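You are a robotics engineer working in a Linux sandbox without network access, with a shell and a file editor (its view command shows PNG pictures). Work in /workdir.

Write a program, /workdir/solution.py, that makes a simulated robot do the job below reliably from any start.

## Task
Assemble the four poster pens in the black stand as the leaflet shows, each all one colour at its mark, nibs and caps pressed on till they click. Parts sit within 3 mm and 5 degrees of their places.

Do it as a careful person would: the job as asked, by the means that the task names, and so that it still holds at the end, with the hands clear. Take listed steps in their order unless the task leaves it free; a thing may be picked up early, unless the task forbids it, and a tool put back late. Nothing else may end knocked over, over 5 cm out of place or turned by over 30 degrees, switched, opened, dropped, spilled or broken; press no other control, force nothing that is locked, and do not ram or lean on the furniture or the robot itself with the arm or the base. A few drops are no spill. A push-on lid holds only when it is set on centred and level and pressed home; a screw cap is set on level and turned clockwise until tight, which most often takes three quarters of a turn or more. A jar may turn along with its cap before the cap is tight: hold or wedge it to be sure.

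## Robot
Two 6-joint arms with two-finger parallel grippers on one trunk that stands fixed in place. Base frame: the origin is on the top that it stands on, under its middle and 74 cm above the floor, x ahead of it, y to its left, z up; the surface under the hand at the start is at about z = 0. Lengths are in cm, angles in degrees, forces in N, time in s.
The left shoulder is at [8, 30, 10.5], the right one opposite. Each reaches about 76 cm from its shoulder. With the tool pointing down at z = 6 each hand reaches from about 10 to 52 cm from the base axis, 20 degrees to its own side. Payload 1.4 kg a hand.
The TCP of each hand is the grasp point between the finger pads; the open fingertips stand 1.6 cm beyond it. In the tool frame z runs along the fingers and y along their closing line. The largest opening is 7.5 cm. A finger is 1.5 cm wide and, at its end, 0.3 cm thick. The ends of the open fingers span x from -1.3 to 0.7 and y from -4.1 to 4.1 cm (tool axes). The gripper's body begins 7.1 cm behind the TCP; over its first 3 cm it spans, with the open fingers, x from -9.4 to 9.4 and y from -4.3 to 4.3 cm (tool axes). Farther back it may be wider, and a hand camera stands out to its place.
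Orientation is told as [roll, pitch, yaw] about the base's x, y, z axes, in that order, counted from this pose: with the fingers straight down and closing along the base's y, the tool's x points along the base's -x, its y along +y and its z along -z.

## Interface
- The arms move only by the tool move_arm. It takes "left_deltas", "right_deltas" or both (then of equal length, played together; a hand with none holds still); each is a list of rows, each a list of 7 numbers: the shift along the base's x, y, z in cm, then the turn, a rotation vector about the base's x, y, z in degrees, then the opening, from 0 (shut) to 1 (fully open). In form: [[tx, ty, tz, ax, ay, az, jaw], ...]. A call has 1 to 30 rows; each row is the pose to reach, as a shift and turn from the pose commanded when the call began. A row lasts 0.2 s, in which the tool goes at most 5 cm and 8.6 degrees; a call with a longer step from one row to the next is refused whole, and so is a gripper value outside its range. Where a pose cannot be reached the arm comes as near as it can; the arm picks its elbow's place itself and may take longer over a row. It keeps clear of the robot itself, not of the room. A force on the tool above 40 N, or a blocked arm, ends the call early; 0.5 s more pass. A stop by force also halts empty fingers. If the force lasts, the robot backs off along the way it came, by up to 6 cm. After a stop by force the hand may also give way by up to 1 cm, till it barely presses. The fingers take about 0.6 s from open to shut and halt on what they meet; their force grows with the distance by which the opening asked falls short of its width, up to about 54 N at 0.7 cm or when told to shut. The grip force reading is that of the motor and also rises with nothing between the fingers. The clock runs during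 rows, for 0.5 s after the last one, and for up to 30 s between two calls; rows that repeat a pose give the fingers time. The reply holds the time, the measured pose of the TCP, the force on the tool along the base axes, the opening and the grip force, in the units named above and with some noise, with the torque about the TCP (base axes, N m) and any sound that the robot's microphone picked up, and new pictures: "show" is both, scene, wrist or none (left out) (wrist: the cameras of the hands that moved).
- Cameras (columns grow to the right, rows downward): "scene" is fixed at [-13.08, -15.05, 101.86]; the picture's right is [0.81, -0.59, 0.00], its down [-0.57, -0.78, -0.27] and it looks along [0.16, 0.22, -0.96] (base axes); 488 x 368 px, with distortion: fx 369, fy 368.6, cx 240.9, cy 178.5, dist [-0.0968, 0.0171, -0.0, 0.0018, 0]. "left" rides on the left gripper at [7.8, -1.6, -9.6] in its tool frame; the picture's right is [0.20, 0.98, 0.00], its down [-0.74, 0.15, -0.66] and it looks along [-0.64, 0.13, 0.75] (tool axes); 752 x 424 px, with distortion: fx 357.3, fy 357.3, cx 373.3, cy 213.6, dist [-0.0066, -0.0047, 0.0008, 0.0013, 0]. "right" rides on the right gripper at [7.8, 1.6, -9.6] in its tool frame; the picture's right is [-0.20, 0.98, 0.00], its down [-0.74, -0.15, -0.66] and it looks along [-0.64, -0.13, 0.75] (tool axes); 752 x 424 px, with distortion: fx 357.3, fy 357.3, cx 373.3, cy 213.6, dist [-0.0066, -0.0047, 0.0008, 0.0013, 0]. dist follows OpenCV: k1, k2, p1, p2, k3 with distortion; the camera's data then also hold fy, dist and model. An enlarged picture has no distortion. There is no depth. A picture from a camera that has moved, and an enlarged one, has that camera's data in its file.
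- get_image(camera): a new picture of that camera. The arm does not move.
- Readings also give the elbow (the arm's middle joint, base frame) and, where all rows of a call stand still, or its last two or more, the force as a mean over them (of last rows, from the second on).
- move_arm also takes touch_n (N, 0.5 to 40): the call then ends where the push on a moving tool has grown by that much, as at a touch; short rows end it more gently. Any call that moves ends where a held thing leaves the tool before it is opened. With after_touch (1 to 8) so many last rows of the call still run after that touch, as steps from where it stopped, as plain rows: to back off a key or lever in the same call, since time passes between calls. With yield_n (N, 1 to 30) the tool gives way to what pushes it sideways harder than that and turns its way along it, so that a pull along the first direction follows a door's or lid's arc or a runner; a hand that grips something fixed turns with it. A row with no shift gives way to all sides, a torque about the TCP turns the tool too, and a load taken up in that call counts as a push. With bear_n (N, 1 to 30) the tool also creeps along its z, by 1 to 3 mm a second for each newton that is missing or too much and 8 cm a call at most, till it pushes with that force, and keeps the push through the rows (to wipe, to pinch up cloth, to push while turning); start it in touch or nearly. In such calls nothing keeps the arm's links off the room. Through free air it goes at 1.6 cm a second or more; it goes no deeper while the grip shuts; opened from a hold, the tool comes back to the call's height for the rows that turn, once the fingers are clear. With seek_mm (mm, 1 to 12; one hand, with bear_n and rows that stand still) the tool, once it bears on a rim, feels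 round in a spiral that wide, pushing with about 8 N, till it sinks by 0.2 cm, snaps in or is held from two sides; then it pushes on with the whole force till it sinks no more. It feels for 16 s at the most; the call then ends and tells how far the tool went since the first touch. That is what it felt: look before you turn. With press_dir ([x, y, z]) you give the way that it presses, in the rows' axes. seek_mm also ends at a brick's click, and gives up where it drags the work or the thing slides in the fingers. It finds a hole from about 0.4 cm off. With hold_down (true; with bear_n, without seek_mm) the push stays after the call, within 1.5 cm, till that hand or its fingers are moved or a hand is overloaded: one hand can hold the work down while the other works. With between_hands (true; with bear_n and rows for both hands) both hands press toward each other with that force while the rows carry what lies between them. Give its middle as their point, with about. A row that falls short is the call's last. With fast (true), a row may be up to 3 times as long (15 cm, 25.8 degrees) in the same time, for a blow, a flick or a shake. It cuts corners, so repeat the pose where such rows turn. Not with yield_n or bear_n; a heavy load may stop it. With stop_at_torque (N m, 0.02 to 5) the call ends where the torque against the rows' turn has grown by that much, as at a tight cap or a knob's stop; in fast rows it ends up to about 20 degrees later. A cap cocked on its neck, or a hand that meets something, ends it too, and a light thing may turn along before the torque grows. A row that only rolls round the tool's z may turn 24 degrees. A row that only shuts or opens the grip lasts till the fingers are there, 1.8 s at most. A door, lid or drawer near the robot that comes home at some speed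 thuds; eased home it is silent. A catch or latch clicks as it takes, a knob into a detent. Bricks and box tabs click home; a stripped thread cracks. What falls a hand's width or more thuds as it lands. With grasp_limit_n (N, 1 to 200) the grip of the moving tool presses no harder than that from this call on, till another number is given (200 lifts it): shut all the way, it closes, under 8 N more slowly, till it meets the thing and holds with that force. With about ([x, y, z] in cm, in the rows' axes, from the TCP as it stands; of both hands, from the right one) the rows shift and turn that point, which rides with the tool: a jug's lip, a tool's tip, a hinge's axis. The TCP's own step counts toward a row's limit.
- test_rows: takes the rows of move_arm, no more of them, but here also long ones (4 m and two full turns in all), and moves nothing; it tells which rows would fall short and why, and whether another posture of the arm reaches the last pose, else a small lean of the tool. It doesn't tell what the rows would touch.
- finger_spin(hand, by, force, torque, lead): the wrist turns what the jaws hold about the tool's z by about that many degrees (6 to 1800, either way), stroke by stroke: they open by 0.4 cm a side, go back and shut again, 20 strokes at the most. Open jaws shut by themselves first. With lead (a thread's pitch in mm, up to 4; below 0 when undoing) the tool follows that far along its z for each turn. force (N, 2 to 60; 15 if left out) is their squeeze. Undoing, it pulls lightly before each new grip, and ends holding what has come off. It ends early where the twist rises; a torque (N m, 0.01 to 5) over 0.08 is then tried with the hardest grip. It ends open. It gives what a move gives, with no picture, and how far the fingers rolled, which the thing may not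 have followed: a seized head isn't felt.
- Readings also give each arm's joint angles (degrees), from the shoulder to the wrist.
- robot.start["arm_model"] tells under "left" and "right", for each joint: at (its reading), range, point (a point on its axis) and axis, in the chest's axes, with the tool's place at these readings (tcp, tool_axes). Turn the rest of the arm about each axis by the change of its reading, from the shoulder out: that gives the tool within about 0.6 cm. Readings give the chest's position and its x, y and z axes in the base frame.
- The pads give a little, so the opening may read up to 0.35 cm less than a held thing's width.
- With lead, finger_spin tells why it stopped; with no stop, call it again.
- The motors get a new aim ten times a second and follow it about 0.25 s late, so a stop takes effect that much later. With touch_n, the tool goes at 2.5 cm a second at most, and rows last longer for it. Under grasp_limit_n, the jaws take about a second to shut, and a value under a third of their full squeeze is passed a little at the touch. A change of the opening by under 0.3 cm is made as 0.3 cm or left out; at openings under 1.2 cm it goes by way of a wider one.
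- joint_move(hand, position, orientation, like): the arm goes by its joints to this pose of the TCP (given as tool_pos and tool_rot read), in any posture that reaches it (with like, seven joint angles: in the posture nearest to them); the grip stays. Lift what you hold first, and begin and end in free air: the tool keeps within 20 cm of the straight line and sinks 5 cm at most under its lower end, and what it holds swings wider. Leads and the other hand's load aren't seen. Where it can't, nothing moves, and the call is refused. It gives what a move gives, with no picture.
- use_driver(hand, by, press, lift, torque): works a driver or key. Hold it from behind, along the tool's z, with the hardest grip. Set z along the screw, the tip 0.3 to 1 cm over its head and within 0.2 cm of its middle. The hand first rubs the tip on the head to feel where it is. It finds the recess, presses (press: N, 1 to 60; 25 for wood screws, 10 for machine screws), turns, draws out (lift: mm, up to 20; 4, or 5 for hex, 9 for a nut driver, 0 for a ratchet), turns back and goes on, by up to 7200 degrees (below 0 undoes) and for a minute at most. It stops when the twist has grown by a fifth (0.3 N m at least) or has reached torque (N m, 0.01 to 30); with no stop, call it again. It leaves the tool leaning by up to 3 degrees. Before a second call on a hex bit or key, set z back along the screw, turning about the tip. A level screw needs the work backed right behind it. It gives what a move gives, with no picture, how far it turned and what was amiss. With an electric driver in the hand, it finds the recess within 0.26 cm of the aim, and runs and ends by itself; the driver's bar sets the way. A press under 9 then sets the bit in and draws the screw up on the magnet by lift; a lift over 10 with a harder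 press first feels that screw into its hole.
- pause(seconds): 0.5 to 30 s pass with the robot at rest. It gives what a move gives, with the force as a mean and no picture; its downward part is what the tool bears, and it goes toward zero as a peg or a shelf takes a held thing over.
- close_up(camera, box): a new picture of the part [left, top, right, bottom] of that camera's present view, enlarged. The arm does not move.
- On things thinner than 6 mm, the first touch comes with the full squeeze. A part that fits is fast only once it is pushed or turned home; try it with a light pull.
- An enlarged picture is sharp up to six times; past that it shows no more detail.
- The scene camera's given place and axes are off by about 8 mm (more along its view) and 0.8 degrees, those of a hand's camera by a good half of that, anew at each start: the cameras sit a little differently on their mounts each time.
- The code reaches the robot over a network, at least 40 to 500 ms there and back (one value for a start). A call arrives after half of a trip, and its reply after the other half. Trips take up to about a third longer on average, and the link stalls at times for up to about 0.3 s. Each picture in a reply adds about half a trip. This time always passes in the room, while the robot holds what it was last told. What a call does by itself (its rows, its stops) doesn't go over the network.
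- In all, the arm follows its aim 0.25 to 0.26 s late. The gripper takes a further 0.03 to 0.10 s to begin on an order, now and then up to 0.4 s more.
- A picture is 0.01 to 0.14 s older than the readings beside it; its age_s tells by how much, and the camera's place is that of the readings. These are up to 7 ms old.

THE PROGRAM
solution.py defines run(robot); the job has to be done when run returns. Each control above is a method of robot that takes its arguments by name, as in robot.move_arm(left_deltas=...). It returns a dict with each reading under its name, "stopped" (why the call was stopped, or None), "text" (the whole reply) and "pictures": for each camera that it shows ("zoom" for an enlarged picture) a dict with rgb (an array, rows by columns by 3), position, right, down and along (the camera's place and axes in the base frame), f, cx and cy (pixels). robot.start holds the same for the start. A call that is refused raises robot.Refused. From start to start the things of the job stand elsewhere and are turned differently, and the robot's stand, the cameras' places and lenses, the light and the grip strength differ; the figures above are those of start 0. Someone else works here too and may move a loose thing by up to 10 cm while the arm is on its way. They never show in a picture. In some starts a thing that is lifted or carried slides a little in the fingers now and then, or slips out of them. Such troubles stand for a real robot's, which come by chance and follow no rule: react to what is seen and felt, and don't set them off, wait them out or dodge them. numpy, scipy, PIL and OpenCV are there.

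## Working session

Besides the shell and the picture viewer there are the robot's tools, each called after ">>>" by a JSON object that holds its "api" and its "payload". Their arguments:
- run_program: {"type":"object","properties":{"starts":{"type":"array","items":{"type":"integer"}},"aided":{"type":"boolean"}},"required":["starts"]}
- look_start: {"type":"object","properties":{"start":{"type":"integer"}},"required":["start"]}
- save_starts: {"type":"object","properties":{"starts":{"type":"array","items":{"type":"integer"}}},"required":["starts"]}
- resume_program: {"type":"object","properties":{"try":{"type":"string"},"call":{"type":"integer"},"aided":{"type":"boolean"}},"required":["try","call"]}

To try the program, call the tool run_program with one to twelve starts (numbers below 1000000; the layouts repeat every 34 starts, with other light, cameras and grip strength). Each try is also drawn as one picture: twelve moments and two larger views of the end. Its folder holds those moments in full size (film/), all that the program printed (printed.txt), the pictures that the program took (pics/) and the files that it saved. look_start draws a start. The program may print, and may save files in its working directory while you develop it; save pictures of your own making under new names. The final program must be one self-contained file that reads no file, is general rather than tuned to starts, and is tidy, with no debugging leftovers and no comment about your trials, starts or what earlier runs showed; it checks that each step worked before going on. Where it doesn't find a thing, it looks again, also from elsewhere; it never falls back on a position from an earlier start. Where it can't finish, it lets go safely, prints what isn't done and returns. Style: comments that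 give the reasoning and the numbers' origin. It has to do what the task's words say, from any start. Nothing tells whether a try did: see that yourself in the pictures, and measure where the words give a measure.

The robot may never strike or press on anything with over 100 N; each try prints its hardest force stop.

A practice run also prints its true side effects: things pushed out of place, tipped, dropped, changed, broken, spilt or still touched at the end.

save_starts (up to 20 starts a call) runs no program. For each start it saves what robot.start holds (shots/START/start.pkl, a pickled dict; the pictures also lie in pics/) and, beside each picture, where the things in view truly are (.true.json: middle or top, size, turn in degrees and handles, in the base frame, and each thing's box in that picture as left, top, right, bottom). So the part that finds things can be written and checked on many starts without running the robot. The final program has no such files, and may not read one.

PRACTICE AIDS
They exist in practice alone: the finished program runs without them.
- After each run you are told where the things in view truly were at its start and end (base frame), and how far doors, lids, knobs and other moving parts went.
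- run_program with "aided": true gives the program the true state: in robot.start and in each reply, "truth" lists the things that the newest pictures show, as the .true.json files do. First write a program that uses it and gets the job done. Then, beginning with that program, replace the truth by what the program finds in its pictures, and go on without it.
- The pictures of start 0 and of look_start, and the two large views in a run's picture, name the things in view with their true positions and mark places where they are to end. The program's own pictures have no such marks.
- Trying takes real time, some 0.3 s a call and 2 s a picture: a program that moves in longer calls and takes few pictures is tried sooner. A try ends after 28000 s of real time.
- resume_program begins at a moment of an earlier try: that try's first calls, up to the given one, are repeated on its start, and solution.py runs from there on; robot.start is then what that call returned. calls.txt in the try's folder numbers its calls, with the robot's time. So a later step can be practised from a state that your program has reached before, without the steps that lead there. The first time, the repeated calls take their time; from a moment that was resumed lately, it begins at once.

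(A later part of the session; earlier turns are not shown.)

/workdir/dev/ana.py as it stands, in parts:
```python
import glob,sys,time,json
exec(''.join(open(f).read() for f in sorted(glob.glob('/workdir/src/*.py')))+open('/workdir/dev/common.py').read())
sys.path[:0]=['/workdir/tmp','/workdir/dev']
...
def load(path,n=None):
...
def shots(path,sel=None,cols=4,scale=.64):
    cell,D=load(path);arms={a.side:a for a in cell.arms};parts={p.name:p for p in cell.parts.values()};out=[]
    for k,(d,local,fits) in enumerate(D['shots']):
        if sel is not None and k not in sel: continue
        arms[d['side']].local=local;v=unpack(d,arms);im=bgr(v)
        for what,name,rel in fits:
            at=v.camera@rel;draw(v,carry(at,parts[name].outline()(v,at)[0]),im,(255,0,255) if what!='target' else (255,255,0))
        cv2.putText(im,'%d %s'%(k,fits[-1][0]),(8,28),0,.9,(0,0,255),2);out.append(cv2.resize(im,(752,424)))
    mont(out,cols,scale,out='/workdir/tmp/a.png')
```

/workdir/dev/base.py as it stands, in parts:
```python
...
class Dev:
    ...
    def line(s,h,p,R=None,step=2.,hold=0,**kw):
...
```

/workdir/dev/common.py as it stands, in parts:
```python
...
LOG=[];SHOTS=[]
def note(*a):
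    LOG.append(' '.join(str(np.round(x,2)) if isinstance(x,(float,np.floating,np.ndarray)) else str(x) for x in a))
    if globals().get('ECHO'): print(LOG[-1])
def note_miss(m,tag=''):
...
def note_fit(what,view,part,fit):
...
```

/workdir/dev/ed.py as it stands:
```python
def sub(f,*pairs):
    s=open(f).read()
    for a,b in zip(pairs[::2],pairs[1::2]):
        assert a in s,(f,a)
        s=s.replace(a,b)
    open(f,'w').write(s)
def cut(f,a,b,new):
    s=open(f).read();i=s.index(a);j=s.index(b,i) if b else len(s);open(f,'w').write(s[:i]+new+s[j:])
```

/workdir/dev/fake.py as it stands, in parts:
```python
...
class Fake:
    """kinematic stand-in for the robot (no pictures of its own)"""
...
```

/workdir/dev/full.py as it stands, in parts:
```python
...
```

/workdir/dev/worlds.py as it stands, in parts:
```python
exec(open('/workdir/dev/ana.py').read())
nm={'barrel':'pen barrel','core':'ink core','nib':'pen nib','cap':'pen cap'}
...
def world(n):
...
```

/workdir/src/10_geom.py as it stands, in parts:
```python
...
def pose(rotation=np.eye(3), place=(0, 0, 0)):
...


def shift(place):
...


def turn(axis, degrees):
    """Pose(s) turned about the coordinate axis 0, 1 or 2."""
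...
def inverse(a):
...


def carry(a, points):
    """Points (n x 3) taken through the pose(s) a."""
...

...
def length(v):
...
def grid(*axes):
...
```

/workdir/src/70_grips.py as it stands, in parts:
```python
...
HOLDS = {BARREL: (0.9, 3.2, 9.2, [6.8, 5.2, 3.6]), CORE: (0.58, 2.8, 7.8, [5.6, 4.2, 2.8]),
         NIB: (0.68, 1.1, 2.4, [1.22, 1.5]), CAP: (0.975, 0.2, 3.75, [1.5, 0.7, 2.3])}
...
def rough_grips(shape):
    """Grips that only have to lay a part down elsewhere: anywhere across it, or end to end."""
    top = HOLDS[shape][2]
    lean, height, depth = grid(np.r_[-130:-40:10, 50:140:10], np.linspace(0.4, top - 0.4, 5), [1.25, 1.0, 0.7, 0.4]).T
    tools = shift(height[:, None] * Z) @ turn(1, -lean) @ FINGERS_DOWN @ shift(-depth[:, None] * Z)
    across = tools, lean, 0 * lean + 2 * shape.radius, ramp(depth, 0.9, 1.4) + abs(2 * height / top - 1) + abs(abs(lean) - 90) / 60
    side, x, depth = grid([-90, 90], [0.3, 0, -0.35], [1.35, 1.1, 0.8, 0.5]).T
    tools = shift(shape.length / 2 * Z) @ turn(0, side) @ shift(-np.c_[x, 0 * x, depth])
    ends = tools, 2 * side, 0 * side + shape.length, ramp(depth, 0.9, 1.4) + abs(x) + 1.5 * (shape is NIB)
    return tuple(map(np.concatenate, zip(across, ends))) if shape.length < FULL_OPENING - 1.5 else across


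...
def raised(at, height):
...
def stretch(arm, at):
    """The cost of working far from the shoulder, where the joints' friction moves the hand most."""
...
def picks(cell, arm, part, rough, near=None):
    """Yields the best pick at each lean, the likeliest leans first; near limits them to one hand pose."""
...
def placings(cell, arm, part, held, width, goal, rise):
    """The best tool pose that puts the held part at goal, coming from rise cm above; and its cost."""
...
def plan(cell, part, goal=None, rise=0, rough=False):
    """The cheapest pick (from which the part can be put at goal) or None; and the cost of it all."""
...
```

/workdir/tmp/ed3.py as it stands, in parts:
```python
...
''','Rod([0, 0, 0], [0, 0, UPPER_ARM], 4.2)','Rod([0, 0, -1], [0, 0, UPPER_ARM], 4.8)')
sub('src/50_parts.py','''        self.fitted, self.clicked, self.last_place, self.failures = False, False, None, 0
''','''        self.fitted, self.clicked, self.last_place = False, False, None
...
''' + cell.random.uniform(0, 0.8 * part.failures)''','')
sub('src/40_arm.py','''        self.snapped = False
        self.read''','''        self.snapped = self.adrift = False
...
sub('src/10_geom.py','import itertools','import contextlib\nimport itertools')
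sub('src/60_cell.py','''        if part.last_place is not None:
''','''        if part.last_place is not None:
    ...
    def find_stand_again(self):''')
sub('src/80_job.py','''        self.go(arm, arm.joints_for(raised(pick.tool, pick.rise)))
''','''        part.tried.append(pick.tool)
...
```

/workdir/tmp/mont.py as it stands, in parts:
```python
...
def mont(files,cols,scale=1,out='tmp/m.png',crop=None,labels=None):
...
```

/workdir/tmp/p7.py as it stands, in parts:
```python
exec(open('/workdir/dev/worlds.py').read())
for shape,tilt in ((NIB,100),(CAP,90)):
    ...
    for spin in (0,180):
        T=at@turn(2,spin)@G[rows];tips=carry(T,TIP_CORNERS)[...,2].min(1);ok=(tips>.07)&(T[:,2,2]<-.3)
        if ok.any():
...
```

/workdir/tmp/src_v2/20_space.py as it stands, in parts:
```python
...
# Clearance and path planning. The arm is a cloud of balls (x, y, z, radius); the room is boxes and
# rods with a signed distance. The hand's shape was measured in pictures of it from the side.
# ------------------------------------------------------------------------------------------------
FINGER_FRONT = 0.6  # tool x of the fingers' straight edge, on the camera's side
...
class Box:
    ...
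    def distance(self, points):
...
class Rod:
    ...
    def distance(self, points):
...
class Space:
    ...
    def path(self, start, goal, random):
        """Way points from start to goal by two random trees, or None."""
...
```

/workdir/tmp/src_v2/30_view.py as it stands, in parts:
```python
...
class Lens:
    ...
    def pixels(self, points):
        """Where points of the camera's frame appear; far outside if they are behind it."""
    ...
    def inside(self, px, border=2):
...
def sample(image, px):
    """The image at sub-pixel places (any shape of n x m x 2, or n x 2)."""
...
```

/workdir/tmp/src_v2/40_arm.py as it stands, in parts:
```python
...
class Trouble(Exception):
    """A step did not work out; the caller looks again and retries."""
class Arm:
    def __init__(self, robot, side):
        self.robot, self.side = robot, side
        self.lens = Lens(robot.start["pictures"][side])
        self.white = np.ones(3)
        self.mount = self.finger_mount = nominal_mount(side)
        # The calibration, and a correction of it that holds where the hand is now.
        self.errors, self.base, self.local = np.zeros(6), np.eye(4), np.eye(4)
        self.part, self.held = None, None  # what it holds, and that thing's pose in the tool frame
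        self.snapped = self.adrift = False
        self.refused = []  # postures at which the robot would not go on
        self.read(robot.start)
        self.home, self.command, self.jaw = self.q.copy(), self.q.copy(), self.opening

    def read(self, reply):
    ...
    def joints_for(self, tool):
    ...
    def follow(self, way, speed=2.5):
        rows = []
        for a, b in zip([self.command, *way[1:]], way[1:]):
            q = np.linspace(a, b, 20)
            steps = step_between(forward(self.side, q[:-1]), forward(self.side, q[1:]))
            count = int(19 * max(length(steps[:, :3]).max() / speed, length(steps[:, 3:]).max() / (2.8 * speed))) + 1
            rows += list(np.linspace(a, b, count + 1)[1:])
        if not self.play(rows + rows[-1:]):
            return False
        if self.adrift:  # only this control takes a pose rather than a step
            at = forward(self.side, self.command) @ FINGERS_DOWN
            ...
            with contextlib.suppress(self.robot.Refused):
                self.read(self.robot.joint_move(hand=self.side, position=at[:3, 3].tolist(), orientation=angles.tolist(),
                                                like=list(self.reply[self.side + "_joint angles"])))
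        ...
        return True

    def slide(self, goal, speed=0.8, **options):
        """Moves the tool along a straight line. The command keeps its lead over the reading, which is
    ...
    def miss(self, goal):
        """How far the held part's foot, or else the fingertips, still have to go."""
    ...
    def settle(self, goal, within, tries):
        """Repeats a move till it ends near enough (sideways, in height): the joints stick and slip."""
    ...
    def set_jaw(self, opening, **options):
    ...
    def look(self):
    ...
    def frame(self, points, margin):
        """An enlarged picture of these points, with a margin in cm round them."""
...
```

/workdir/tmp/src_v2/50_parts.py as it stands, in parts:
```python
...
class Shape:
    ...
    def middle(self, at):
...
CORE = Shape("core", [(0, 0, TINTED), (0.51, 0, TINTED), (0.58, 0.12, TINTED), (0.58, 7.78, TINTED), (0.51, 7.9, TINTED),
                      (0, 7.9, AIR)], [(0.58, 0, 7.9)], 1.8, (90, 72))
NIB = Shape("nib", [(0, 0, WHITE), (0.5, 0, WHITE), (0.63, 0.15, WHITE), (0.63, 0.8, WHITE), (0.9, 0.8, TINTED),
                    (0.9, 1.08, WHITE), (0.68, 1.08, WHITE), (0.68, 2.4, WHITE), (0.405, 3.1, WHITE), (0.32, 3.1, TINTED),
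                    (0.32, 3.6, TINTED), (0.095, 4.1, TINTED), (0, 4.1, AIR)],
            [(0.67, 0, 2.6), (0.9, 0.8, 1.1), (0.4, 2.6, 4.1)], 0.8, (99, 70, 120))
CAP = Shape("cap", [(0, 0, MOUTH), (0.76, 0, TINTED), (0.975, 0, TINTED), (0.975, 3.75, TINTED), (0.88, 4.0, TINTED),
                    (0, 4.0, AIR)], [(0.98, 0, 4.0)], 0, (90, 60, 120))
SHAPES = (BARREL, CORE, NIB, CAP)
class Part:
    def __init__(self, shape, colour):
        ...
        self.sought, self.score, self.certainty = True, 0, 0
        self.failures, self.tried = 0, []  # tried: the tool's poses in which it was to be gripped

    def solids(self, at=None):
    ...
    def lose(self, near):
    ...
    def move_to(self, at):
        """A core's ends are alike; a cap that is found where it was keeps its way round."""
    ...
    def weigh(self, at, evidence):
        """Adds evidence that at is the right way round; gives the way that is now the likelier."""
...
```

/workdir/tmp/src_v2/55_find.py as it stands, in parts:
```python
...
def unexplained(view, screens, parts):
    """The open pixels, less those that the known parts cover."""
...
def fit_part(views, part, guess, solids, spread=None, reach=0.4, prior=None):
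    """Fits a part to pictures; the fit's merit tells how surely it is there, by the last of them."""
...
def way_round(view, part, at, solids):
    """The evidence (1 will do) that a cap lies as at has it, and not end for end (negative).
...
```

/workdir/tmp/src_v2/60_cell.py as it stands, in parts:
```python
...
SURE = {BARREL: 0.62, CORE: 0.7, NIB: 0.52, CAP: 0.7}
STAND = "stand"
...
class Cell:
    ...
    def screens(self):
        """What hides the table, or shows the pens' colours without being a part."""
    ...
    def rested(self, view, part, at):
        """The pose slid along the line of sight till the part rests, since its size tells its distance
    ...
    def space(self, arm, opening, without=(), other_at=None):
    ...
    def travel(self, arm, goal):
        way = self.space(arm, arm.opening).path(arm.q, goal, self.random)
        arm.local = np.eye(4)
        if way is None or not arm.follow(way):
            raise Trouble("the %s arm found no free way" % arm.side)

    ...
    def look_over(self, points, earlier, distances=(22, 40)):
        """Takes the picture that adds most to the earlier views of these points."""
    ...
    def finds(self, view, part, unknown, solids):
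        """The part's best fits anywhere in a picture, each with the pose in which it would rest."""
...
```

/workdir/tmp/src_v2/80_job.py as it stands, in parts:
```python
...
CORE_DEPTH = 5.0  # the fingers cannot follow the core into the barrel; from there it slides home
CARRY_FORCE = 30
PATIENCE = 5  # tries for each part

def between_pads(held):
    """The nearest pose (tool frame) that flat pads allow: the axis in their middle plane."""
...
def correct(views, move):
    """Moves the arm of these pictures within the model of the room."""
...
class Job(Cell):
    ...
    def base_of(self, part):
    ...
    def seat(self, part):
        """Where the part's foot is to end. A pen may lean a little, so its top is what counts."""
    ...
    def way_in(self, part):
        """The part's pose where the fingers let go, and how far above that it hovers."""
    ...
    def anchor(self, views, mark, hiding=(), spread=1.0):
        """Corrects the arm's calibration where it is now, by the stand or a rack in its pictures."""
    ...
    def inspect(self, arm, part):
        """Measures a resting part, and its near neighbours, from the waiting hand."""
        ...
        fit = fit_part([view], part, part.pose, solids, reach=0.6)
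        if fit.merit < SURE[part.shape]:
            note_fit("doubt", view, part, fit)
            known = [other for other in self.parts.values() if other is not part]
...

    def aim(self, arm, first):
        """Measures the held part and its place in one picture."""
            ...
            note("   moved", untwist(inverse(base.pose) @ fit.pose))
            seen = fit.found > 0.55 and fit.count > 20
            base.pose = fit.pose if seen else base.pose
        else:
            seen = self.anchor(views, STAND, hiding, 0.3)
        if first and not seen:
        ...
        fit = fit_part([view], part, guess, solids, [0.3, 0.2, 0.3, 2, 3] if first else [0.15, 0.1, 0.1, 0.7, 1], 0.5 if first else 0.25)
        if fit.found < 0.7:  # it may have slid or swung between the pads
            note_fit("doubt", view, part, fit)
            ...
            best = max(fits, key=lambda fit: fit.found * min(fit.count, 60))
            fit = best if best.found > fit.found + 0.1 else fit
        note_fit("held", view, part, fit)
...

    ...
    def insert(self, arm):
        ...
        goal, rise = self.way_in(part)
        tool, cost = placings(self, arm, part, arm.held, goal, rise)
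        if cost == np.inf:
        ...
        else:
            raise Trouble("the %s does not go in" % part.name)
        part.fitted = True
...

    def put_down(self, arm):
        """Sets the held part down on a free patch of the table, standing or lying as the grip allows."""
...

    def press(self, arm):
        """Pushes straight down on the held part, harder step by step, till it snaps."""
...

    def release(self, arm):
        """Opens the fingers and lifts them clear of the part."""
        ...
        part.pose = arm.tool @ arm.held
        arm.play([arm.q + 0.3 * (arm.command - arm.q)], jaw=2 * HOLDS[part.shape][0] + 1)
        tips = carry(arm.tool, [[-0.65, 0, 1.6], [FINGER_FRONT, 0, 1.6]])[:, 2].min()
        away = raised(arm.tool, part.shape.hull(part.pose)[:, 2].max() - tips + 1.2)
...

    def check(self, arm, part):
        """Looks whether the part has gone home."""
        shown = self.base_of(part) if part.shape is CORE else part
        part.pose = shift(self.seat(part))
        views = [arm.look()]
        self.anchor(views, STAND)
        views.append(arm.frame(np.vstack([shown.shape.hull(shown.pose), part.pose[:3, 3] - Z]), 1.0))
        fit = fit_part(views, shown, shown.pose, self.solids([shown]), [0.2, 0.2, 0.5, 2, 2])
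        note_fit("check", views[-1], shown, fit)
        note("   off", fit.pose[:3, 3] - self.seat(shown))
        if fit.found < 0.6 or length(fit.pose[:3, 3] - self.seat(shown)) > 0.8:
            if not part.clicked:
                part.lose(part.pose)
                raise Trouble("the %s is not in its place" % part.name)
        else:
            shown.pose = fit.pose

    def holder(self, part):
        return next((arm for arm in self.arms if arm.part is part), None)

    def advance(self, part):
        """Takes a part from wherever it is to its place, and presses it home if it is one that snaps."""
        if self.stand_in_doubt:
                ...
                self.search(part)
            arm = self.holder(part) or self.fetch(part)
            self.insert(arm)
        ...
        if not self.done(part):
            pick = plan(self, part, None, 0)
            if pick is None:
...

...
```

```bash
cd /workdir && python3 - <<'E'
import sys;sys.path.insert(0,'dev')
from ed import *
f='src/80_job.py'
cut(f,'        if fit.merit < SURE[part.shape]:\n            note_fit("doubt"','    def aim(self','''        if fit.merit < SURE[part.shape] and not part.fitted:
            note_fit("doubt", view, part, fit)
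            unknown = unexplained(view, self.screens(), [other for other in self.parts.values() if other is not part])
            fit = max([fit] + [found for found, _ in self.finds(view, part, unknown, solids)], key=lambda fit: fit.merit)
        note_fit("inspect", view, part, fit)
        at = fit.pose if part.fitted else self.rested(view, part, fit.pose)
        if fit.merit < SURE[part.shape] - 0.15 or at is None:
            if part.fitted:
                return self.check(arm, part)
            part.lose(part.pose)
            raise Trouble("the %s is not where it was" % part.name)
        # So near, the part's size tells its distance as well as an anchor does, and better than the calibration.
        correct([view], shift((0.5 if anchored else 1) * (at - fit.pose)[:3, 3]))
        note("   rested", (at - fit.pose)[:3, 3])
        part.move_to(at)
        if abs(at[2, 2]) < 0.9 or part.certainty < 1:
            part.pose = part.weigh(part.pose, way_round(view, part, part.pose, solids))
        for other in near:
            fit = fit_part([view], other, other.pose, self.solids([other]), reach=0.6)
            note_fit("near", view, other, fit)
            if fit.merit > SURE[other.shape] and (at := self.rested(view, other, fit.pose)) is not None:
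                other.move_to(at)

    def grasp(self, part, pick, force):
        """Shuts the fingers on a part; gives the pick as it was finally made."""
        arm = pick.arm
        part.tried.append(pick.tool)
        self.go(arm, arm.joints_for(raised(pick.tool, pick.rise)))
        arm.set_jaw(pick.opening)
        self.inspect(arm, part)
        pick = min(picks(self, arm, part, pick.rough, pick), key=lambda pick: pick.cost, default=None)
        if pick is None:
            raise Trouble("the %s needs another grip" % part.name)
        note("pick lean %d open %.2f cost %.2f" % (pick.lean, pick.opening, pick.cost))
        arm.set_jaw(pick.opening)
        for height in np.linspace(pick.rise - 1.1, 0, int(pick.rise))[:-1]:
            arm.settle(raised(pick.tool, height), (0.25, 0.4), 4)
        arm.settle(pick.tool, (0.18, 0.12), 5)
        arm.set_jaw(0, grasp_limit_n=force)
        note("grip", arm.opening, arm.reply[arm.side + "_gripper_force"], arm.miss(pick.tool))
        # The pads give by up to 0.35 cm; a rough grip may also come to lie on a thinner stretch.
        if not -0.38 - 0.5 * pick.rough < arm.opening - pick.width < 0.15 + 0.2 * pick.rough:
            arm.set_jaw(pick.opening)
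            raise Trouble("the fingers missed the %s" % part.name)
        held = inverse(arm.tool) @ part.pose
        arm.part, arm.rough = part, pick.rough
        arm.held = shift(-Y * part.shape.middle(held)) @ held if pick.rough else between_pads(held)
        return pick

    def choose(self, part):
        """A pick for putting the part in or, if all of those are awkward, for laying it down elsewhere."""
        pick, cost = plan(self, part, *self.way_in(part))
        if cost > AWKWARD and part.moves < PATIENCE:
            rough, rough_cost = plan(self, part, rough=True)
            pick = rough if AWKWARD + 0.7 * rough_cost + 2 * part.moves < cost else pick
        if pick is None:
            raise Trouble("there is no grip for the %s" % part.name)
        return pick

    def fetch(self, part):
        """Gives the arm that holds the part, fit to be put in."""
        while not (arm := self.holder(part)) or arm.rough:
            if arm:
                self.put_down(arm)
                continue
            pick = self.choose(part)
            pick = self.grasp(part, pick, ROUGH_FORCE if pick.rough else CARRY_FORCE)
            part.pose, start = None, pick.arm.tool
            for height in np.linspace(0, pick.rise, 4)[1:]:
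                pick.arm.slide(raised(start, height))
        return arm

''')
sub(f,'CARRY_FORCE = 30\nPATIENCE = 5  # tries for each part','''CARRY_FORCE, ROUGH_FORCE = 30, 12
AWKWARD = 8  # the cost of a plan for a nib that lies in the open is about 7
PATIENCE = 8  # tries for each part''',
'''            seen = fit.found > 0.55 and fit.count > 20
            base.pose = fit.pose if seen else base.pose
''','''            seen = fit.found > 0.55 and fit.count > 20
            base.pose = fit.pose if seen else base.pose
            seen |= anchored and fit.count <= 20  # it is hidden, but the stand tells where it is
''',
"if fit.found < 0.7:  # it may","if fit.found < 0.55:  # it may",
"best if best.found > fit.found + 0.1 else fit","best if best.found > fit.found + 0.15 else fit",
"placings(self, arm, part, arm.held, goal, rise)","placings(self, arm, part, arm.held, arm.opening, goal, rise)",
'''            raise Trouble("the %s does not go in" % part.name)''','''            part.certainty = 0
            raise Trouble("the %s does not go in" % part.name)''',
"jaw=2 * HOLDS[part.shape][0] + 1)","jaw=arm.opening + 1.2)",
"[[-0.65, 0, 1.6], [FINGER_FRONT, 0, 1.6]]","TIP_CORNERS",
"arm = self.holder(part) or self.fetch(part)","arm = self.fetch(part)",
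"pick = plan(self, part, None, 0)","pick = plan(self, part)[0]")
cut(f,'    def put_down(self','    def press(self','''    def free_spots(self, arm, part):
        """Open patches of the table, near to the arm and not too near to the robot."""
        spots = grid(np.arange(14, 30, 1.5), np.arange(-36, max(40, *(rack.top[1, 3] + 24 for rack in self.racks)), 2), [1])
        room = np.min([solid.distance(spots) for solid in self.solids()], 0)
        worth = np.minimum(room, part.shape.length / 2 + 5) - abs(spots[:, 0] - 22) / 6 - [stretch(arm, shift(spot)) for spot in spots]
        for _ in range(4):
            yield spots[worth.argmax()]
            worth[length(spots - spots[worth.argmax()]) < 9] = -99

    def put_down(self, arm):
        """Sets the held part down on the table, standing or lying, where it is easy to take again."""
        part, shape, options = arm.part, arm.part.shape, []
        for spot in self.free_spots(arm, part):
            for tilt, heading in [(0, 0)] + [(shape.lying[0], heading) for heading in range(0, 360, 30)]:
                goal = shift(spot) @ turn(2, heading) @ turn(1, tilt) @ shift(-Z * shape.length / 2)
                goal = raised(goal, -shape.hull(goal)[:, 2].min())
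                tool, cost = placings(self, arm, part, arm.held, arm.opening, raised(goal, 0.6), 2.4)
                options += [(cost + self.random.uniform(0, 3) * (tilt > 0), cost, goal, tool)] * int(cost < np.inf)
        best = (np.inf, None, None)
        for count, (_, cost, goal, tool) in enumerate(sorted(options, key=lambda option: option[0])):
            if best[0] < AWKWARD - 3 + count / 3:
                break
            part.pose, part.tried, arm.part = goal, [], None
            best = min(best, (cost / 3 + min(plan(self, part, *self.way_in(part))[1], 30), goal, tool), key=lambda option: option[0])
            part.pose, arm.part = None, part
        cost, goal, tool = best
        if tool is None:
            raise Trouble("there is no room to put the %s down" % part.name)
        note("put down", part.name, goal[:3, 3], goal[:3, 2], cost)
        self.go(arm, arm.joints_for(raised(tool, 2.4)))
        for height in (1.5, 0.7, 0.1, -0.3, -0.6, -0.8):
            arm.slide(raised(tool, height))
        self.release(arm)
        part.pose, part.moves = goal, part.moves + 1

''')
cut(f,'    def check(self','    def holder(self','''    def check(self, arm, part):
        """Looks whether the part is in its place; if the hand's view does not show it, from other sides."""
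        shown = self.base_of(part) if part.shape is CORE else part
        part.pose, wides = shift(self.seat(part)), []
        hull = np.vstack([shown.shape.hull(shown.pose), part.pose[:3, 3] - Z])
        for _ in range(3):
            wides.append(self.look_over(hull[::7], wides, (16, 26)) if wides else arm.look())
            self.anchor(wides[-1:], STAND)
            views = [wides[-1], wides[-1].arm.frame(hull, 1.0)]
            fit = fit_part(views, shown, shown.pose, self.solids([shown]), [0.2, 0.2, 0.5, 2, 2])
            note_fit("check", views[-1], shown, fit)
            note("   off", fit.pose[:3, 3] - self.seat(shown))
            if fit.found > 0.55 and fit.count > 20 and length(fit.pose[:3, 3] - self.seat(shown)) < 0.8:
                shown.pose = fit.pose
                return
            if part.clicked:
                return
        part.lose(part.pose)
        self.stand_in_doubt = True
        raise Trouble("the %s is not in its place" % part.name)

''')
sub('src/40_arm.py',"self.snapped = self.adrift = False","self.rough = self.snapped = self.adrift = False")
sub('src/50_parts.py',"self.failures, self.tried = 0, []  # tried: the tool's poses in which it was to be gripped","self.failures = self.moves = 0  # moves: how often it was put down\n        self.tried = []  # the tool's poses in which it was to be gripped")
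sub('src/60_cell.py','''        arm.local = np.eye(4)
        if way is None''','''        note(*["NO WAY", arm.side, arm.q, goal, arm.held] * (way is None))
        arm.local = np.eye(4)
        if way is None''')
sub('dev/common.py',"def note(*a):\n","def note(*a):\n    if not a: return\n")
E
cat > tmp/p8.py <<'E'
exec(open('/workdir/dev/worlds.py').read())
C=dict(rn=(NIB,0),yn=(NIB,1),gn=(NIB,2),bn=(NIB,3),rc=(CAP,0),yc=(CAP,1),gc=(CAP,2),bc=(CAP,3),ro=(CORE,0))
class Stop(Exception): pass
for t in sys.argv[1:]:
    n,k=t.split(':');cell=world(int(n));part=cell.parts[C[k]];t0=time.process_time()
    for q in cell.parts.values():
        if SHAPES.index(q.shape)<SHAPES.index(part.shape): q.pose=shift(cell.seat(q));q.fitted=True
    pk=cell.choose(part);arm=pk.arm;arm.q=arm.joints_for(raised(pk.tool,pk.rise));arm.part=part;arm.held=pk.held;arm.opening=pk.width-.1;arm.rough=pk.rough;part.pose=None;n0=len(LOG)
    def go(a,goal):
        w=cell.space(a,a.opening).path(a.q,goal,cell.random);print(t,pk.arm.side,pk.rough,pk.lean,'|',[l.split()[-4-l.endswith(']')*0] if 0 else l.split('cost')[1].split()[1] if 'cost' in l else '-' for l in LOG[n0:-1]],LOG[-1][9:],'way',w and len(w),'%ds'%(time.process_time()-t0));raise Stop
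    cell.go=go
    try: cell.put_down(arm)
    except Stop: pass
    except Trouble as e: print(t,e)
E
export OMP_NUM_THREADS=1 OPENBLAS_NUM_THREADS=1; (timeout 560 python3 tmp/p8.py 0:rc 1:bn 2:gn 9:gn 11:rn 14:rc 18:rc > tmp/o1.txt 2>&1 &  timeout 560 python3 tmp/p8.py 21:ro 21:rc 21:gn 26:gn 27:yn 28:rn 6:rc > tmp/o2.txt 2>&1; wait); cat tmp/o1.txt tmp/o2.txt
```

```text
0:rc left True 180.0 | ['6.42', '4.83'] red cap [23.5  20.    0.98] [-1.  0.  0.] 5.3 way 3 11s
1:bn right True -110.0 | ['5.22', '6.03', '-'] blue nib [ 20.49 -37.75   1.06] [ 0.49  0.86 -0.16] 5.75 way 3 3s
2:gn right True 120.0 | ['4.60'] green nib [ 20.49 -34.25   1.06] [ 0.49 -0.86 -0.16] 5.2 way 3 3s
9:gn left True -180.0 | ['-', '5.64', '-', '5.12'] green nib [23.25 -0.99  1.06] [-0.86 -0.49 -0.16] 5.91 way 3 4s
11:rn right True 180.0 | ['10.68', '6.60', '11.05', '9.67', '12.93', '7.94', '10.38'] red nib [ 21.99 -37.75   1.06] [ 0.49  0.86 -0.16] 7.26 way 3 5s
14:rc right True 130.0 | ['2.93'] red cap [ 20.5  -34.27   0.98] [ 0.5  -0.87  0.  ] 3.65 way 2 2s
18:rc left True -180.0 | ['-', '-', '-', '9.84', '7.89', '7.75', '4.76'] red cap [23.23  1.    0.98] [-0.87 -0.5   0.  ] 5.34 way 3 10s
21:ro left True 50.0 | ['-', '-', '-', '-'] red core [ 21.5 -10.    0. ] [0. 0. 1.] 30.46 way 5 6s
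21:rc left True 50.0 | ['-', '-', '-', '-'] red cap [21.5 -8.   0. ] [0. 0. 1.] 30.72 way 3 6s
21:gn left True -100.0 | ['7.71', '7.12', '6.36', '11.58', '6.74', '10.01', '8.63'] green nib [23.52 74.    1.06] [-0.99  0.   -0.16] 7.3 way 4 5s
26:gn right True 180.0 | ['4.93', '7.87'] green nib [ 20.49 -37.75   1.06] [ 0.49  0.86 -0.16] 5.59 way 4 6s
27:yn right True 180.0 | ['-', '7.65', '10.51', '-', '-', '6.55', '9.76'] yellow nib [ 23.25 -17.01   1.06] [-0.86  0.49 -0.16] 7.29 way 3 6s
28:rn left True 130.0 | ['7.83', '10.58', '8.24', '5.90', '-'] red nib [12.25 58.99  1.06] [ 0.86  0.49 -0.16] 6.49 way 5 4s
6:rc right True 180.0 | ['3.67'] red cap [ 20.5  -34.27   0.98] [ 0.5  -0.87  0.  ] 3.93 way 4 3s
```

```bash
cd /workdir && sed -i 's/grid(np.r_\[-130:-40:10, 50:140:10\]/grid(np.r_[-120:-40:10, 60:140:10]/' src/70_grips.py && cat > tmp/p9.py <<'E'
import sys,numpy as np,glob,json
sys.path.insert(0,'dev');import fake
for n in range(34):
    T={}
    for f in glob.glob('shots/%d/pics/*.true.json'%n):
        J=json.load(open(f));J=J if isinstance(J,list) else J.get('things',J)
        for t in J: T[t['name']]=t
    s={2:10,3:10,5:10,16:10,33:10,21:20,27:20,9:30,18:30}.get(n,0)
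    o=[t for t in T.values() if not any(w in t['name'] for w in('pen ','ink core','leaflet','rack','stand'))]
    o=[(t['name'][:14],t.get('centre') or t.get('top'),t.get('size')) for t in o]
    print(n,s,'; '.join('%s(%d,%d|%dx%dx%d)'%(a,c[0],c[1],*z) for a,c,z in o if c and z and c[0]-max(z[:2])/2<40))
E
python3 tmp/p9.py
```

```text
0 0 
1 0 
2 10 
3 10 
4 0 
5 10 
6 0 
7 0 
8 0 
9 30 
10 0 
11 0 
12 0 
13 0 
14 0 
15 0 
16 10 
17 0 
18 30 
19 0 
20 0 
21 20 
22 0 
23 0 
24 0 
25 0 
26 0 
27 20 
28 0 
29 0 
30 0 
31 0 
32 0 
33 10 
```

```bash
cd /workdir && python3 - <<'E'
import json,glob,collections
N=collections.Counter()
for f in glob.glob('shots/*/pics/*.true.json'):
    J=json.load(open(f));J=J if isinstance(J,list) else J.get('things',J)
    for t in J: N[t['name']]+=1
print(N)
E
cat > tmp/q1.py <<'E'
exec(open('/workdir/dev/ana.py').read())
out=[]
for n in range(34):
    P=fake.Fake(n).start['pictures']['scene'];L=Lens(P);C=pose(np.array([P['right'],P['down'],P['along']]).T,P['position'])
    G=grid(np.linspace(60,0,120),np.linspace(90,-60,300),[0]);px=L.pixels(carry(inverse(C),G))
    im=sample(P['rgb'],px).reshape(120,300,3)[...,::-1].copy();im[~L.inside(px).reshape(120,300)]=0
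    cv2.line(im,(0,46),(300,46),(0,0,255),1);cv2.line(im,(180,112),(180,120),(0,0,255),1);cv2.putText(im,str(n),(2,16),0,.6,(0,0,255),2);out.append(im)
mont(out,5,1,out='/workdir/tmp/a.png')
E
python3 tmp/q1.py
```

```text
Counter({'iron pen stand': 102, 'yellow pen barrel': 102, 'blue pen barrel': 102, 'blue ink core': 102, 'red pen barrel': 99, 'green pen barrel': 99, 'yellow pen nib': 99, 'yellow pen cap': 96, 'green pen nib': 96, 'green pen cap': 90, 'red ink core': 87, 'blue pen nib': 87, 'blue pen cap': 84, 'red pen cap': 84, 'yellow ink core': 78, 'green ink core': 72, 'red pen nib': 63, 'barrel rack': 48, 'teal t-shirt': 30, 'pen set leaflet': 12})
```

View /workdir/tmp/a.png

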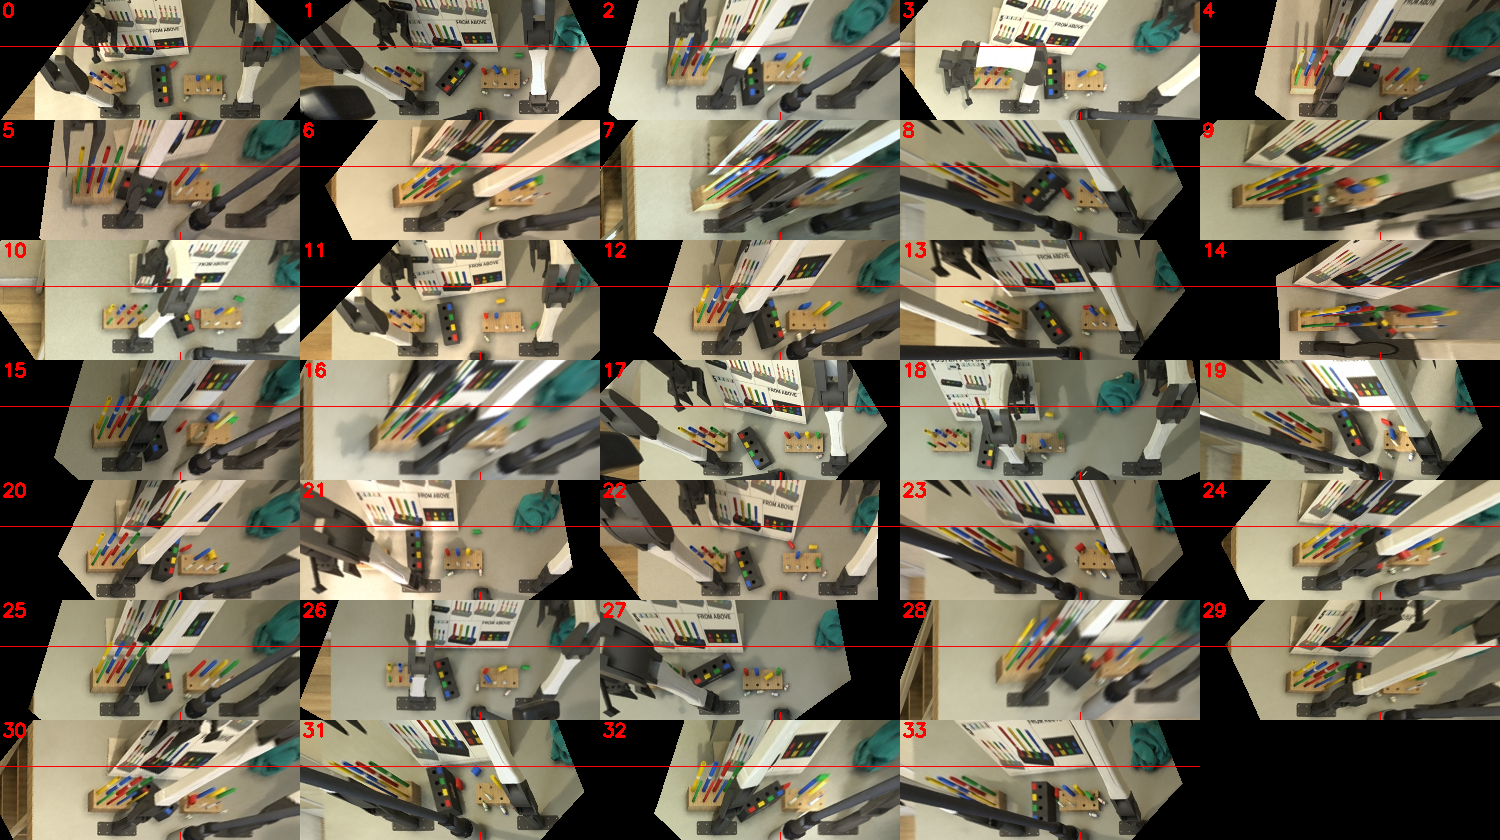

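```bash
cd /workdir && python3 - <<'E'
import sys;sys.path.insert(0,'dev')
from ed import *
sub('src/80_job.py','''        """Open patches of the table, near to the arm and not too near to the robot."""
        spots = grid(np.arange(14, 30, 1.5), np.arange(-36, max(40, *(rack.top[1, 3] + 24 for rack in self.racks)), 2), [1])
''','''        """Open patches of the table round the racks, near to the arm but not too near to the robot."""
        row = [self.stand[1, 3]] + [rack.top[1, 3] for rack in self.racks]
        spots = grid(np.arange(14, 30, 1.5), np.arange(min(row) - 19, max(row) + 19, 1.5), [1])
''')
E
dev/mk.sh dev/full.py; cat dev/brief.sh
```

```text
#!/bin/bash
# brief log of a run
sed -n '/SURVEYED/,$p' $1/log.txt | grep -v "^   miss\|rested\|^   moved\|^anchor\|^   off\|^near\|^pick\|^grip\|^press\|^held\|^target\|^check\|^inspect\|flip" | cut -c1-150 | uniq -c | sed 's/^ *1 //'
```

>>> {"api": "run_program", "payload": {"starts": [35,48,45,60,53,34]}}

```text
start 35: the program ran to its end; ended at 1957 s after 1011 calls; force stops 0; side effects: none; picture: runs/029_start35/film.png
truly, at the start (base frame, cm): iron pen stand middle [21.7, 10.8, 1.9], turned -40.0 degrees; red pen barrel middle [21.6, 33.0, 5.2], turned -90.0 degrees; yellow pen barrel middle [21.6, 43.0, 5.2], turned -90.0 degrees; yellow ink core middle [16.4, 28.0, 4.6], turned -90.0 degrees; green pen barrel middle [21.6, 28.0, 5.2], turned -90.0 degrees; blue pen barrel middle [21.6, 38.0, 5.2], turned -90.0 degrees; blue ink core middle [16.4, 33.0, 4.6], turned -90.0 degrees; red pen cap middle [22.8, -3.8, 3.4], turned -91.0 degrees; yellow pen nib middle [17.4, -8.7, 2.7], turned -91.0 degrees; yellow pen cap middle [22.5, -13.8, 3.4], turned -91.0 degrees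; green pen nib middle [13.5, -2.9, 0.7], turned 67.0 degrees; green pen cap middle [31.8, -20.4, 1.0], turned 1.0 degrees; blue pen nib middle [12.0, -14.9, 0.7], turned -140.0 degrees; blue pen cap middle [24.0, -9.6, 2.4], turned 122.0 degrees; barrel rack middle [19.0, 35.5, 1.2], turned -90.0 degrees; teal t-shirt middle [43.3, -48.0, 3.0], its own corners (two of the hem, then the upper outer ends) [[35.6, -45.9, 0.2], [42.2, -50.9, 0.5], [42.1, -56.6, 0.1], [37.8, -39.1, 0.1]], the middle of its top edge [53.2, -50.5, 0.9], 18% lying open
truly, at the end (base frame, cm): iron pen stand middle [21.7, 10.8, 1.9], turned -40.0 degrees; red pen barrel middle [16.2, 16.0, 5.6], turned -175.0 degrees; yellow pen barrel middle [20.1, 12.8, 5.6], turned -116.0 degrees; green pen barrel middle [23.9, 9.6, 5.6], turned -132.0 degrees; blue pen barrel middle [27.7, 6.3, 5.6], turned -124.0 degrees; red pen cap middle [16.2, 16.0, 12.5], turned -159.0 degrees; yellow pen cap middle [20.1, 12.8, 12.5], turned -134.0 degrees; green pen cap middle [23.9, 9.6, 12.5], turned -38.0 degrees; blue pen nib middle [27.7, 6.3, 11.5], turned -118.0 degrees; blue pen cap middle [27.7, 6.3, 12.5], turned -122.0 degrees; barrel rack middle [19.0, 35.5, 1.2], turned -90.0 degrees
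undone [] troubles 2 blocked 19 cpu 195

start 48: the program ran to its end; ended at 1396 s after 927 calls; force stops 0; side effects: pen cap green is still touched; picture: runs/029_start48/film.png
truly, at the start (base frame, cm): iron pen stand middle [18.0, 12.8, 1.9], turned 45.0 degrees; red pen barrel middle [21.7, 33.2, 5.2], turned -89.0 degrees; red ink core middle [16.4, 38.2, 4.6], turned -89.0 degrees; yellow pen barrel middle [21.6, 43.2, 5.2], turned -89.0 degrees; yellow ink core middle [16.5, 28.2, 4.6], turned -89.0 degrees; green pen barrel middle [21.7, 28.2, 5.2], turned -89.0 degrees; green ink core middle [16.4, 43.2, 4.6], turned -89.0 degrees; blue pen barrel middle [21.6, 38.2, 5.2], turned -89.0 degrees; blue ink core middle [16.5, 33.2, 4.6], turned -89.0 degrees; red pen nib middle [20.2, -21.9, 0.7], turned 7.0 degrees; red pen cap middle [24.8, -4.1, 1.9], turned -6.0 degrees; yellow pen nib middle [12.3, -11.2, 0.7], turned 74.0 degrees; yellow pen cap middle [21.6, -14.0, 3.4], turned -90.0 degrees; green pen nib middle [16.4, -4.0, 2.7], turned -90.0 degrees; green pen cap middle [24.8, -18.4, 1.9], turned -36.0 degrees; blue pen nib middle [16.4, -14.0, 2.7], turned -90.0 degrees
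truly, at the end (base frame, cm): iron pen stand middle [18.0, 12.8, 1.9], turned 45.0 degrees; red pen barrel middle [12.4, 7.7, 5.6], turned 168.0 degrees; yellow pen barrel middle [15.9, 11.3, 5.6], turned -153.0 degrees; green pen barrel middle [19.5, 14.8, 5.6], turned -155.0 degrees; blue pen barrel middle [23.0, 18.4, 5.6], turned -136.0 degrees; red pen nib middle [12.4, 7.7, 11.5], turned -174.0 degrees; red pen cap middle [12.4, 7.7, 12.5], turned 138.0 degrees; yellow pen nib middle [15.9, 11.3, 11.5], turned -77.0 degrees; yellow pen cap middle [15.9, 11.3, 12.5], turned -33.0 degrees; green pen nib middle [19.5, 14.8, 11.5], turned -167.0 degrees; green pen cap middle [24.8, -18.6, 6.7], turned -41.0 degrees; blue pen nib middle [23.0, 18.4, 11.5], turned 8.0 degrees; blue pen cap middle [23.0, 18.4, 12.5], turned -129.0 degrees; nib rack middle [19.0, -11.4, 1.0], turned -90.0 degrees; teal t-shirt middle [43.3, -48.0, 3.0], its own corners (two of the hem, then the upper outer ends) [[35.6, -45.9, 0.2], [42.2, -50.9, 0.5], [42.1, -56.6, 0.1], [37.8, -39.1, 0.1]], the middle of its top edge [53.2, -50.5, 0.9], 18% lying open; barrel rack middle [19.0, 35.7, 1.2], turned -89.0 degrees
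304, in run
    job.stage(shape);note('STAGE DONE',shape.name,job.arms[0].reply['time_s'],job.arms[1].reply['time_s'])
    ~~~~~~~~~^^^^^^^
  File "solution.py", line 2258, in stage
    raise Trouble("the %s could not be put down" % part.name)
<run_path>.Trouble: the green cap could not be put down

undone ['green cap'] troubles 6 blocked 15 cpu 221

start 45: the program ran to its end; ended at 2929 s after 1579 calls; force stops 2, the hardest at 42 N; side effects: none; picture: runs/029_start45/film.png
truly, at the start (base frame, cm): iron pen stand middle [18.2, 14.4, 1.9], turned 10.0 degrees; red pen barrel middle [21.6, 33.0, 5.2], turned -90.0 degrees; red ink core middle [16.4, 38.0, 4.6], turned -90.0 degrees; yellow pen barrel middle [21.6, 43.0, 5.2], turned -90.0 degrees; yellow ink core middle [16.4, 28.0, 4.6], turned -90.0 degrees; green pen barrel middle [21.6, 28.0, 5.2], turned -90.0 degrees; green ink core middle [16.4, 43.0, 4.6], turned -90.0 degrees; blue pen barrel middle [21.6, 38.0, 5.2], turned -90.0 degrees; blue ink core middle [16.4, 33.0, 4.6], turned -90.0 degrees; red pen cap middle [21.8, -3.9, 3.4], turned -88.0 degrees; blue pen cap middle [21.9, -8.9, 3.4], turned -88.0 degrees; barrel rack middle [19.0, 35.5, 1.2], turned -90.0 degrees; teal t-shirt middle [43.3, -48.0, 3.0], its own corners (two of the hem, then the upper outer ends) [[35.6, -45.9, 0.2], [42.2, -50.9, 0.5], [42.1, -56.6, 0.1], [37.8, -39.1, 0.1]], the middle of its top edge [53.2, -50.5, 0.9], 18% lying open; pen set leaflet middle [43.1, 8.4, 13.3], turned -81.0 degrees; nib rack middle [19.4, -11.5, 1.0], turned -88.0 degrees; aluminium riser middle [24.0, 27.3, -27.3], turned -90.0 degrees
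truly, at the end (base frame, cm): iron pen stand middle [18.2, 14.4, 1.9], turned 10.0 degrees; red pen barrel middle [10.7, 13.4, 5.6], turned 175.0 degrees; yellow pen barrel middle [15.6, 14.4, 5.6], turned -155.0 degrees; green pen barrel middle [20.5, 15.2, 5.6], turned -175.0 degrees; blue pen barrel middle [25.5, 16.0, 5.6], turned -149.0 degrees; red pen nib middle [10.7, 13.4, 11.5], turned -90.0 degrees; red pen cap middle [10.7, 13.4, 12.5], turned -132.0 degrees; yellow pen nib middle [15.6, 14.4, 11.5], turned -78.0 degrees; yellow pen cap middle [15.6, 14.4, 12.6], turned -19.0 degrees; green pen nib middle [20.5, 15.2, 11.5], turned -97.0 degrees; green pen cap middle [20.5, 15.2, 12.5], turned -132.0 degrees; blue pen cap middle [25.5, 16.0, 12.5], turned 168.0 degrees; barrel rack middle [19.0, 35.5, 1.2], turned -90.0 degrees
undone ['yellow cap'] troubles 19 blocked 14 cpu 457

start 60: the program ran to its end; ended at 1508 s after 904 calls; force stops 0; side effects: none; picture: runs/029_start60/film.png
truly, at the start (base frame, cm): iron pen stand middle [17.7, 15.1, 1.9], turned -162.0 degrees; red pen barrel middle [21.6, 33.0, 5.2], turned -90.0 degrees; red ink core middle [16.4, 38.0, 4.6], turned -90.0 degrees; yellow pen barrel middle [21.6, 43.0, 5.2], turned -90.0 degrees; yellow ink core middle [16.4, 28.0, 4.6], turned -90.0 degrees; green pen barrel middle [21.6, 28.0, 5.2], turned -90.0 degrees; green ink core middle [16.4, 43.0, 4.6], turned -90.0 degrees; blue pen barrel middle [21.6, 38.0, 5.2], turned -90.0 degrees; blue ink core middle [16.4, 33.0, 4.6], turned -90.0 degrees; red pen cap middle [21.6, -4.0, 3.4], turned -90.0 degrees; yellow pen nib middle [16.4, -9.0, 2.7], turned -90.0 degrees; yellow pen cap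 middle [23.3, -12.5, 2.4], turned 20.0 degrees; green pen nib middle [13.6, -0.7, 0.7], turned 176.0 degrees; green pen cap middle [24.5, -24.6, 1.0], turned -3.0 degrees; blue pen nib middle [16.4, -14.0, 2.7], turned -90.0 degrees; blue pen cap middle [18.0, -5.4, 2.4], turned -55.0 degrees
truly, at the end (base frame, cm): iron pen stand middle [17.7, 15.1, 1.9], turned -162.0 degrees; red pen barrel middle [24.9, 17.0, 5.6], turned -142.0 degrees; yellow pen barrel middle [20.2, 15.5, 5.6], turned -127.0 degrees; green pen barrel middle [15.5, 13.9, 5.6], turned -157.0 degrees; blue pen barrel middle [10.7, 12.4, 5.6], turned -166.0 degrees; red pen nib middle [24.9, 17.0, 11.5], turned -136.0 degrees; red pen cap middle [24.9, 17.0, 12.5], turned -77.0 degrees; yellow pen nib middle [20.2, 15.5, 11.5], turned -111.0 degrees; yellow pen cap middle [20.2, 15.5, 12.5], turned -76.0 degrees; green pen nib middle [15.5, 13.9, 11.5], turned -93.0 degrees; green pen cap middle [15.5, 13.9, 12.5], turned -45.0 degrees; blue pen nib middle [10.7, 12.4, 11.5], turned -9.0 degrees; blue pen cap middle [10.7, 12.4, 12.5], turned -17.0 degrees; barrel rack middle [19.0, 35.5, 1.2], turned -90.0 degrees
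undone [] troubles 1 blocked 10 cpu 206

start 53: the program ran to its end; ended at 1414 s after 865 calls; force stops 0; side effects: none; picture: runs/029_start53/film.png
truly, at the start (base frame, cm): iron pen stand middle [21.3, 13.0, 1.9], turned 26.0 degrees; red pen barrel middle [21.6, 33.0, 5.2], turned -90.0 degrees; red ink core middle [16.4, 38.0, 4.6], turned -90.0 degrees; yellow pen barrel middle [21.6, 43.0, 5.2], turned -90.0 degrees; green pen barrel middle [21.6, 28.0, 5.2], turned -90.0 degrees; green ink core middle [16.4, 43.0, 4.6], turned -90.0 degrees; blue pen barrel middle [21.6, 38.0, 5.2], turned -90.0 degrees; blue ink core middle [16.4, 33.0, 4.6], turned -90.0 degrees; red pen nib middle [16.4, -19.0, 2.7], turned -90.0 degrees; red pen cap middle [28.1, -3.1, 1.0], turned -17.0 degrees; yellow pen nib middle [16.4, -9.0, 2.7], turned -90.0 degrees; yellow pen cap middle [23.3, -13.3, 2.4], turned 147.0 degrees; green pen nib middle [11.4, -5.1, 0.7], turned -126.0 degrees; green pen cap middle [20.0, -20.3, 2.4], turned -156.0 degrees; blue pen cap middle [20.5, -7.7, 2.4], turned 83.0 degrees; barrel rack middle [19.0, 35.5, 1.2], turned -90.0 degrees
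truly, at the end (base frame, cm): iron pen stand middle [21.3, 13.0, 1.9], turned 26.0 degrees; red pen barrel middle [14.4, 10.0, 5.6], turned -173.0 degrees; yellow pen barrel middle [18.9, 12.2, 5.6], turned -139.0 degrees; blue pen barrel middle [27.9, 16.6, 5.6], turned -145.0 degrees; red pen cap middle [14.4, 10.0, 12.5], turned 160.0 degrees; green pen cap middle [23.4, 14.4, 12.5], turned -85.0 degrees; blue pen nib middle [27.9, 16.6, 11.5], turned -111.0 degrees; blue pen cap middle [27.9, 16.6, 12.5], turned 133.0 degrees; barrel rack middle [19.0, 35.5, 1.2], turned -90.0 degrees
undone [] troubles 0 blocked 8 cpu 234

start 34: the program ran to its end; ended at 1277 s after 904 calls; force stops 0; side effects: none; picture: runs/029_start34/film.png
truly, at the start (base frame, cm): iron pen stand middle [18.3, 9.3, 1.9], turned 6.0 degrees; red pen barrel middle [22.2, 33.9, 5.2], turned -84.0 degrees; red ink core middle [16.5, 38.3, 4.6], turned -84.0 degrees; yellow pen barrel middle [21.1, 43.8, 5.2], turned -84.0 degrees; yellow ink core middle [17.6, 28.3, 4.6], turned -84.0 degrees; green pen barrel middle [22.8, 28.9, 5.2], turned -84.0 degrees; green ink core middle [15.9, 43.2, 4.6], turned -84.0 degrees; blue pen barrel middle [21.6, 38.8, 5.2], turned -84.0 degrees; blue ink core middle [17.0, 33.3, 4.6], turned -84.0 degrees; yellow pen cap middle [21.6, -14.0, 3.4], turned -90.0 degrees; green pen cap middle [21.6, -19.0, 3.4], turned -90.0 degrees; blue pen cap middle [21.6, -9.0, 3.4], turned -90.0 degrees; pen set leaflet middle [42.5, 17.4, 13.3], turned -85.0 degrees; barrel rack middle [19.3, 36.1, 1.2], turned -84.0 degrees; teal t-shirt middle [43.3, -48.0, 3.0], its own corners (two of the hem, then the upper outer ends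) [[35.6, -45.9, 0.2], [42.2, -50.9, 0.5], [42.1, -56.6, 0.1], [37.8, -39.1, 0.1]], the middle of its top edge [53.2, -50.5, 0.9], 18% lying open; nib rack middle [19.0, -11.5, 1.0], turned -90.0 degrees
truly, at the end (base frame, cm): iron pen stand middle [18.3, 9.3, 1.9], turned 6.0 degrees; red pen barrel middle [10.7, 8.9, 5.6], turned 176.0 degrees; yellow pen barrel middle [15.7, 9.4, 5.6], turned -157.0 degrees; green pen barrel middle [20.7, 10.0, 5.6], turned 172.0 degrees; blue pen barrel middle [25.6, 10.5, 5.6], turned -100.0 degrees; red pen nib middle [10.7, 8.9, 11.5], turned -108.0 degrees; red pen cap middle [10.7, 8.9, 12.5], turned -112.0 degrees; yellow pen nib middle [15.7, 9.4, 11.5], turned -158.0 degrees; yellow pen cap middle [15.7, 9.4, 12.5], turned -29.0 degrees; green pen nib middle [20.7, 10.0, 11.5], turned 92.0 degrees; green pen cap middle [20.7, 10.0, 12.5], turned -40.0 degrees; blue pen nib middle [25.6, 10.5, 11.5], turned -26.0 degrees; blue pen cap middle [25.6, 10.5, 12.5], turned -106.0 degrees; barrel rack middle [19.3, 36.1, 1.2], turned -84.0 degrees
undone [] troubles 0 blocked 14 cpu 188
```

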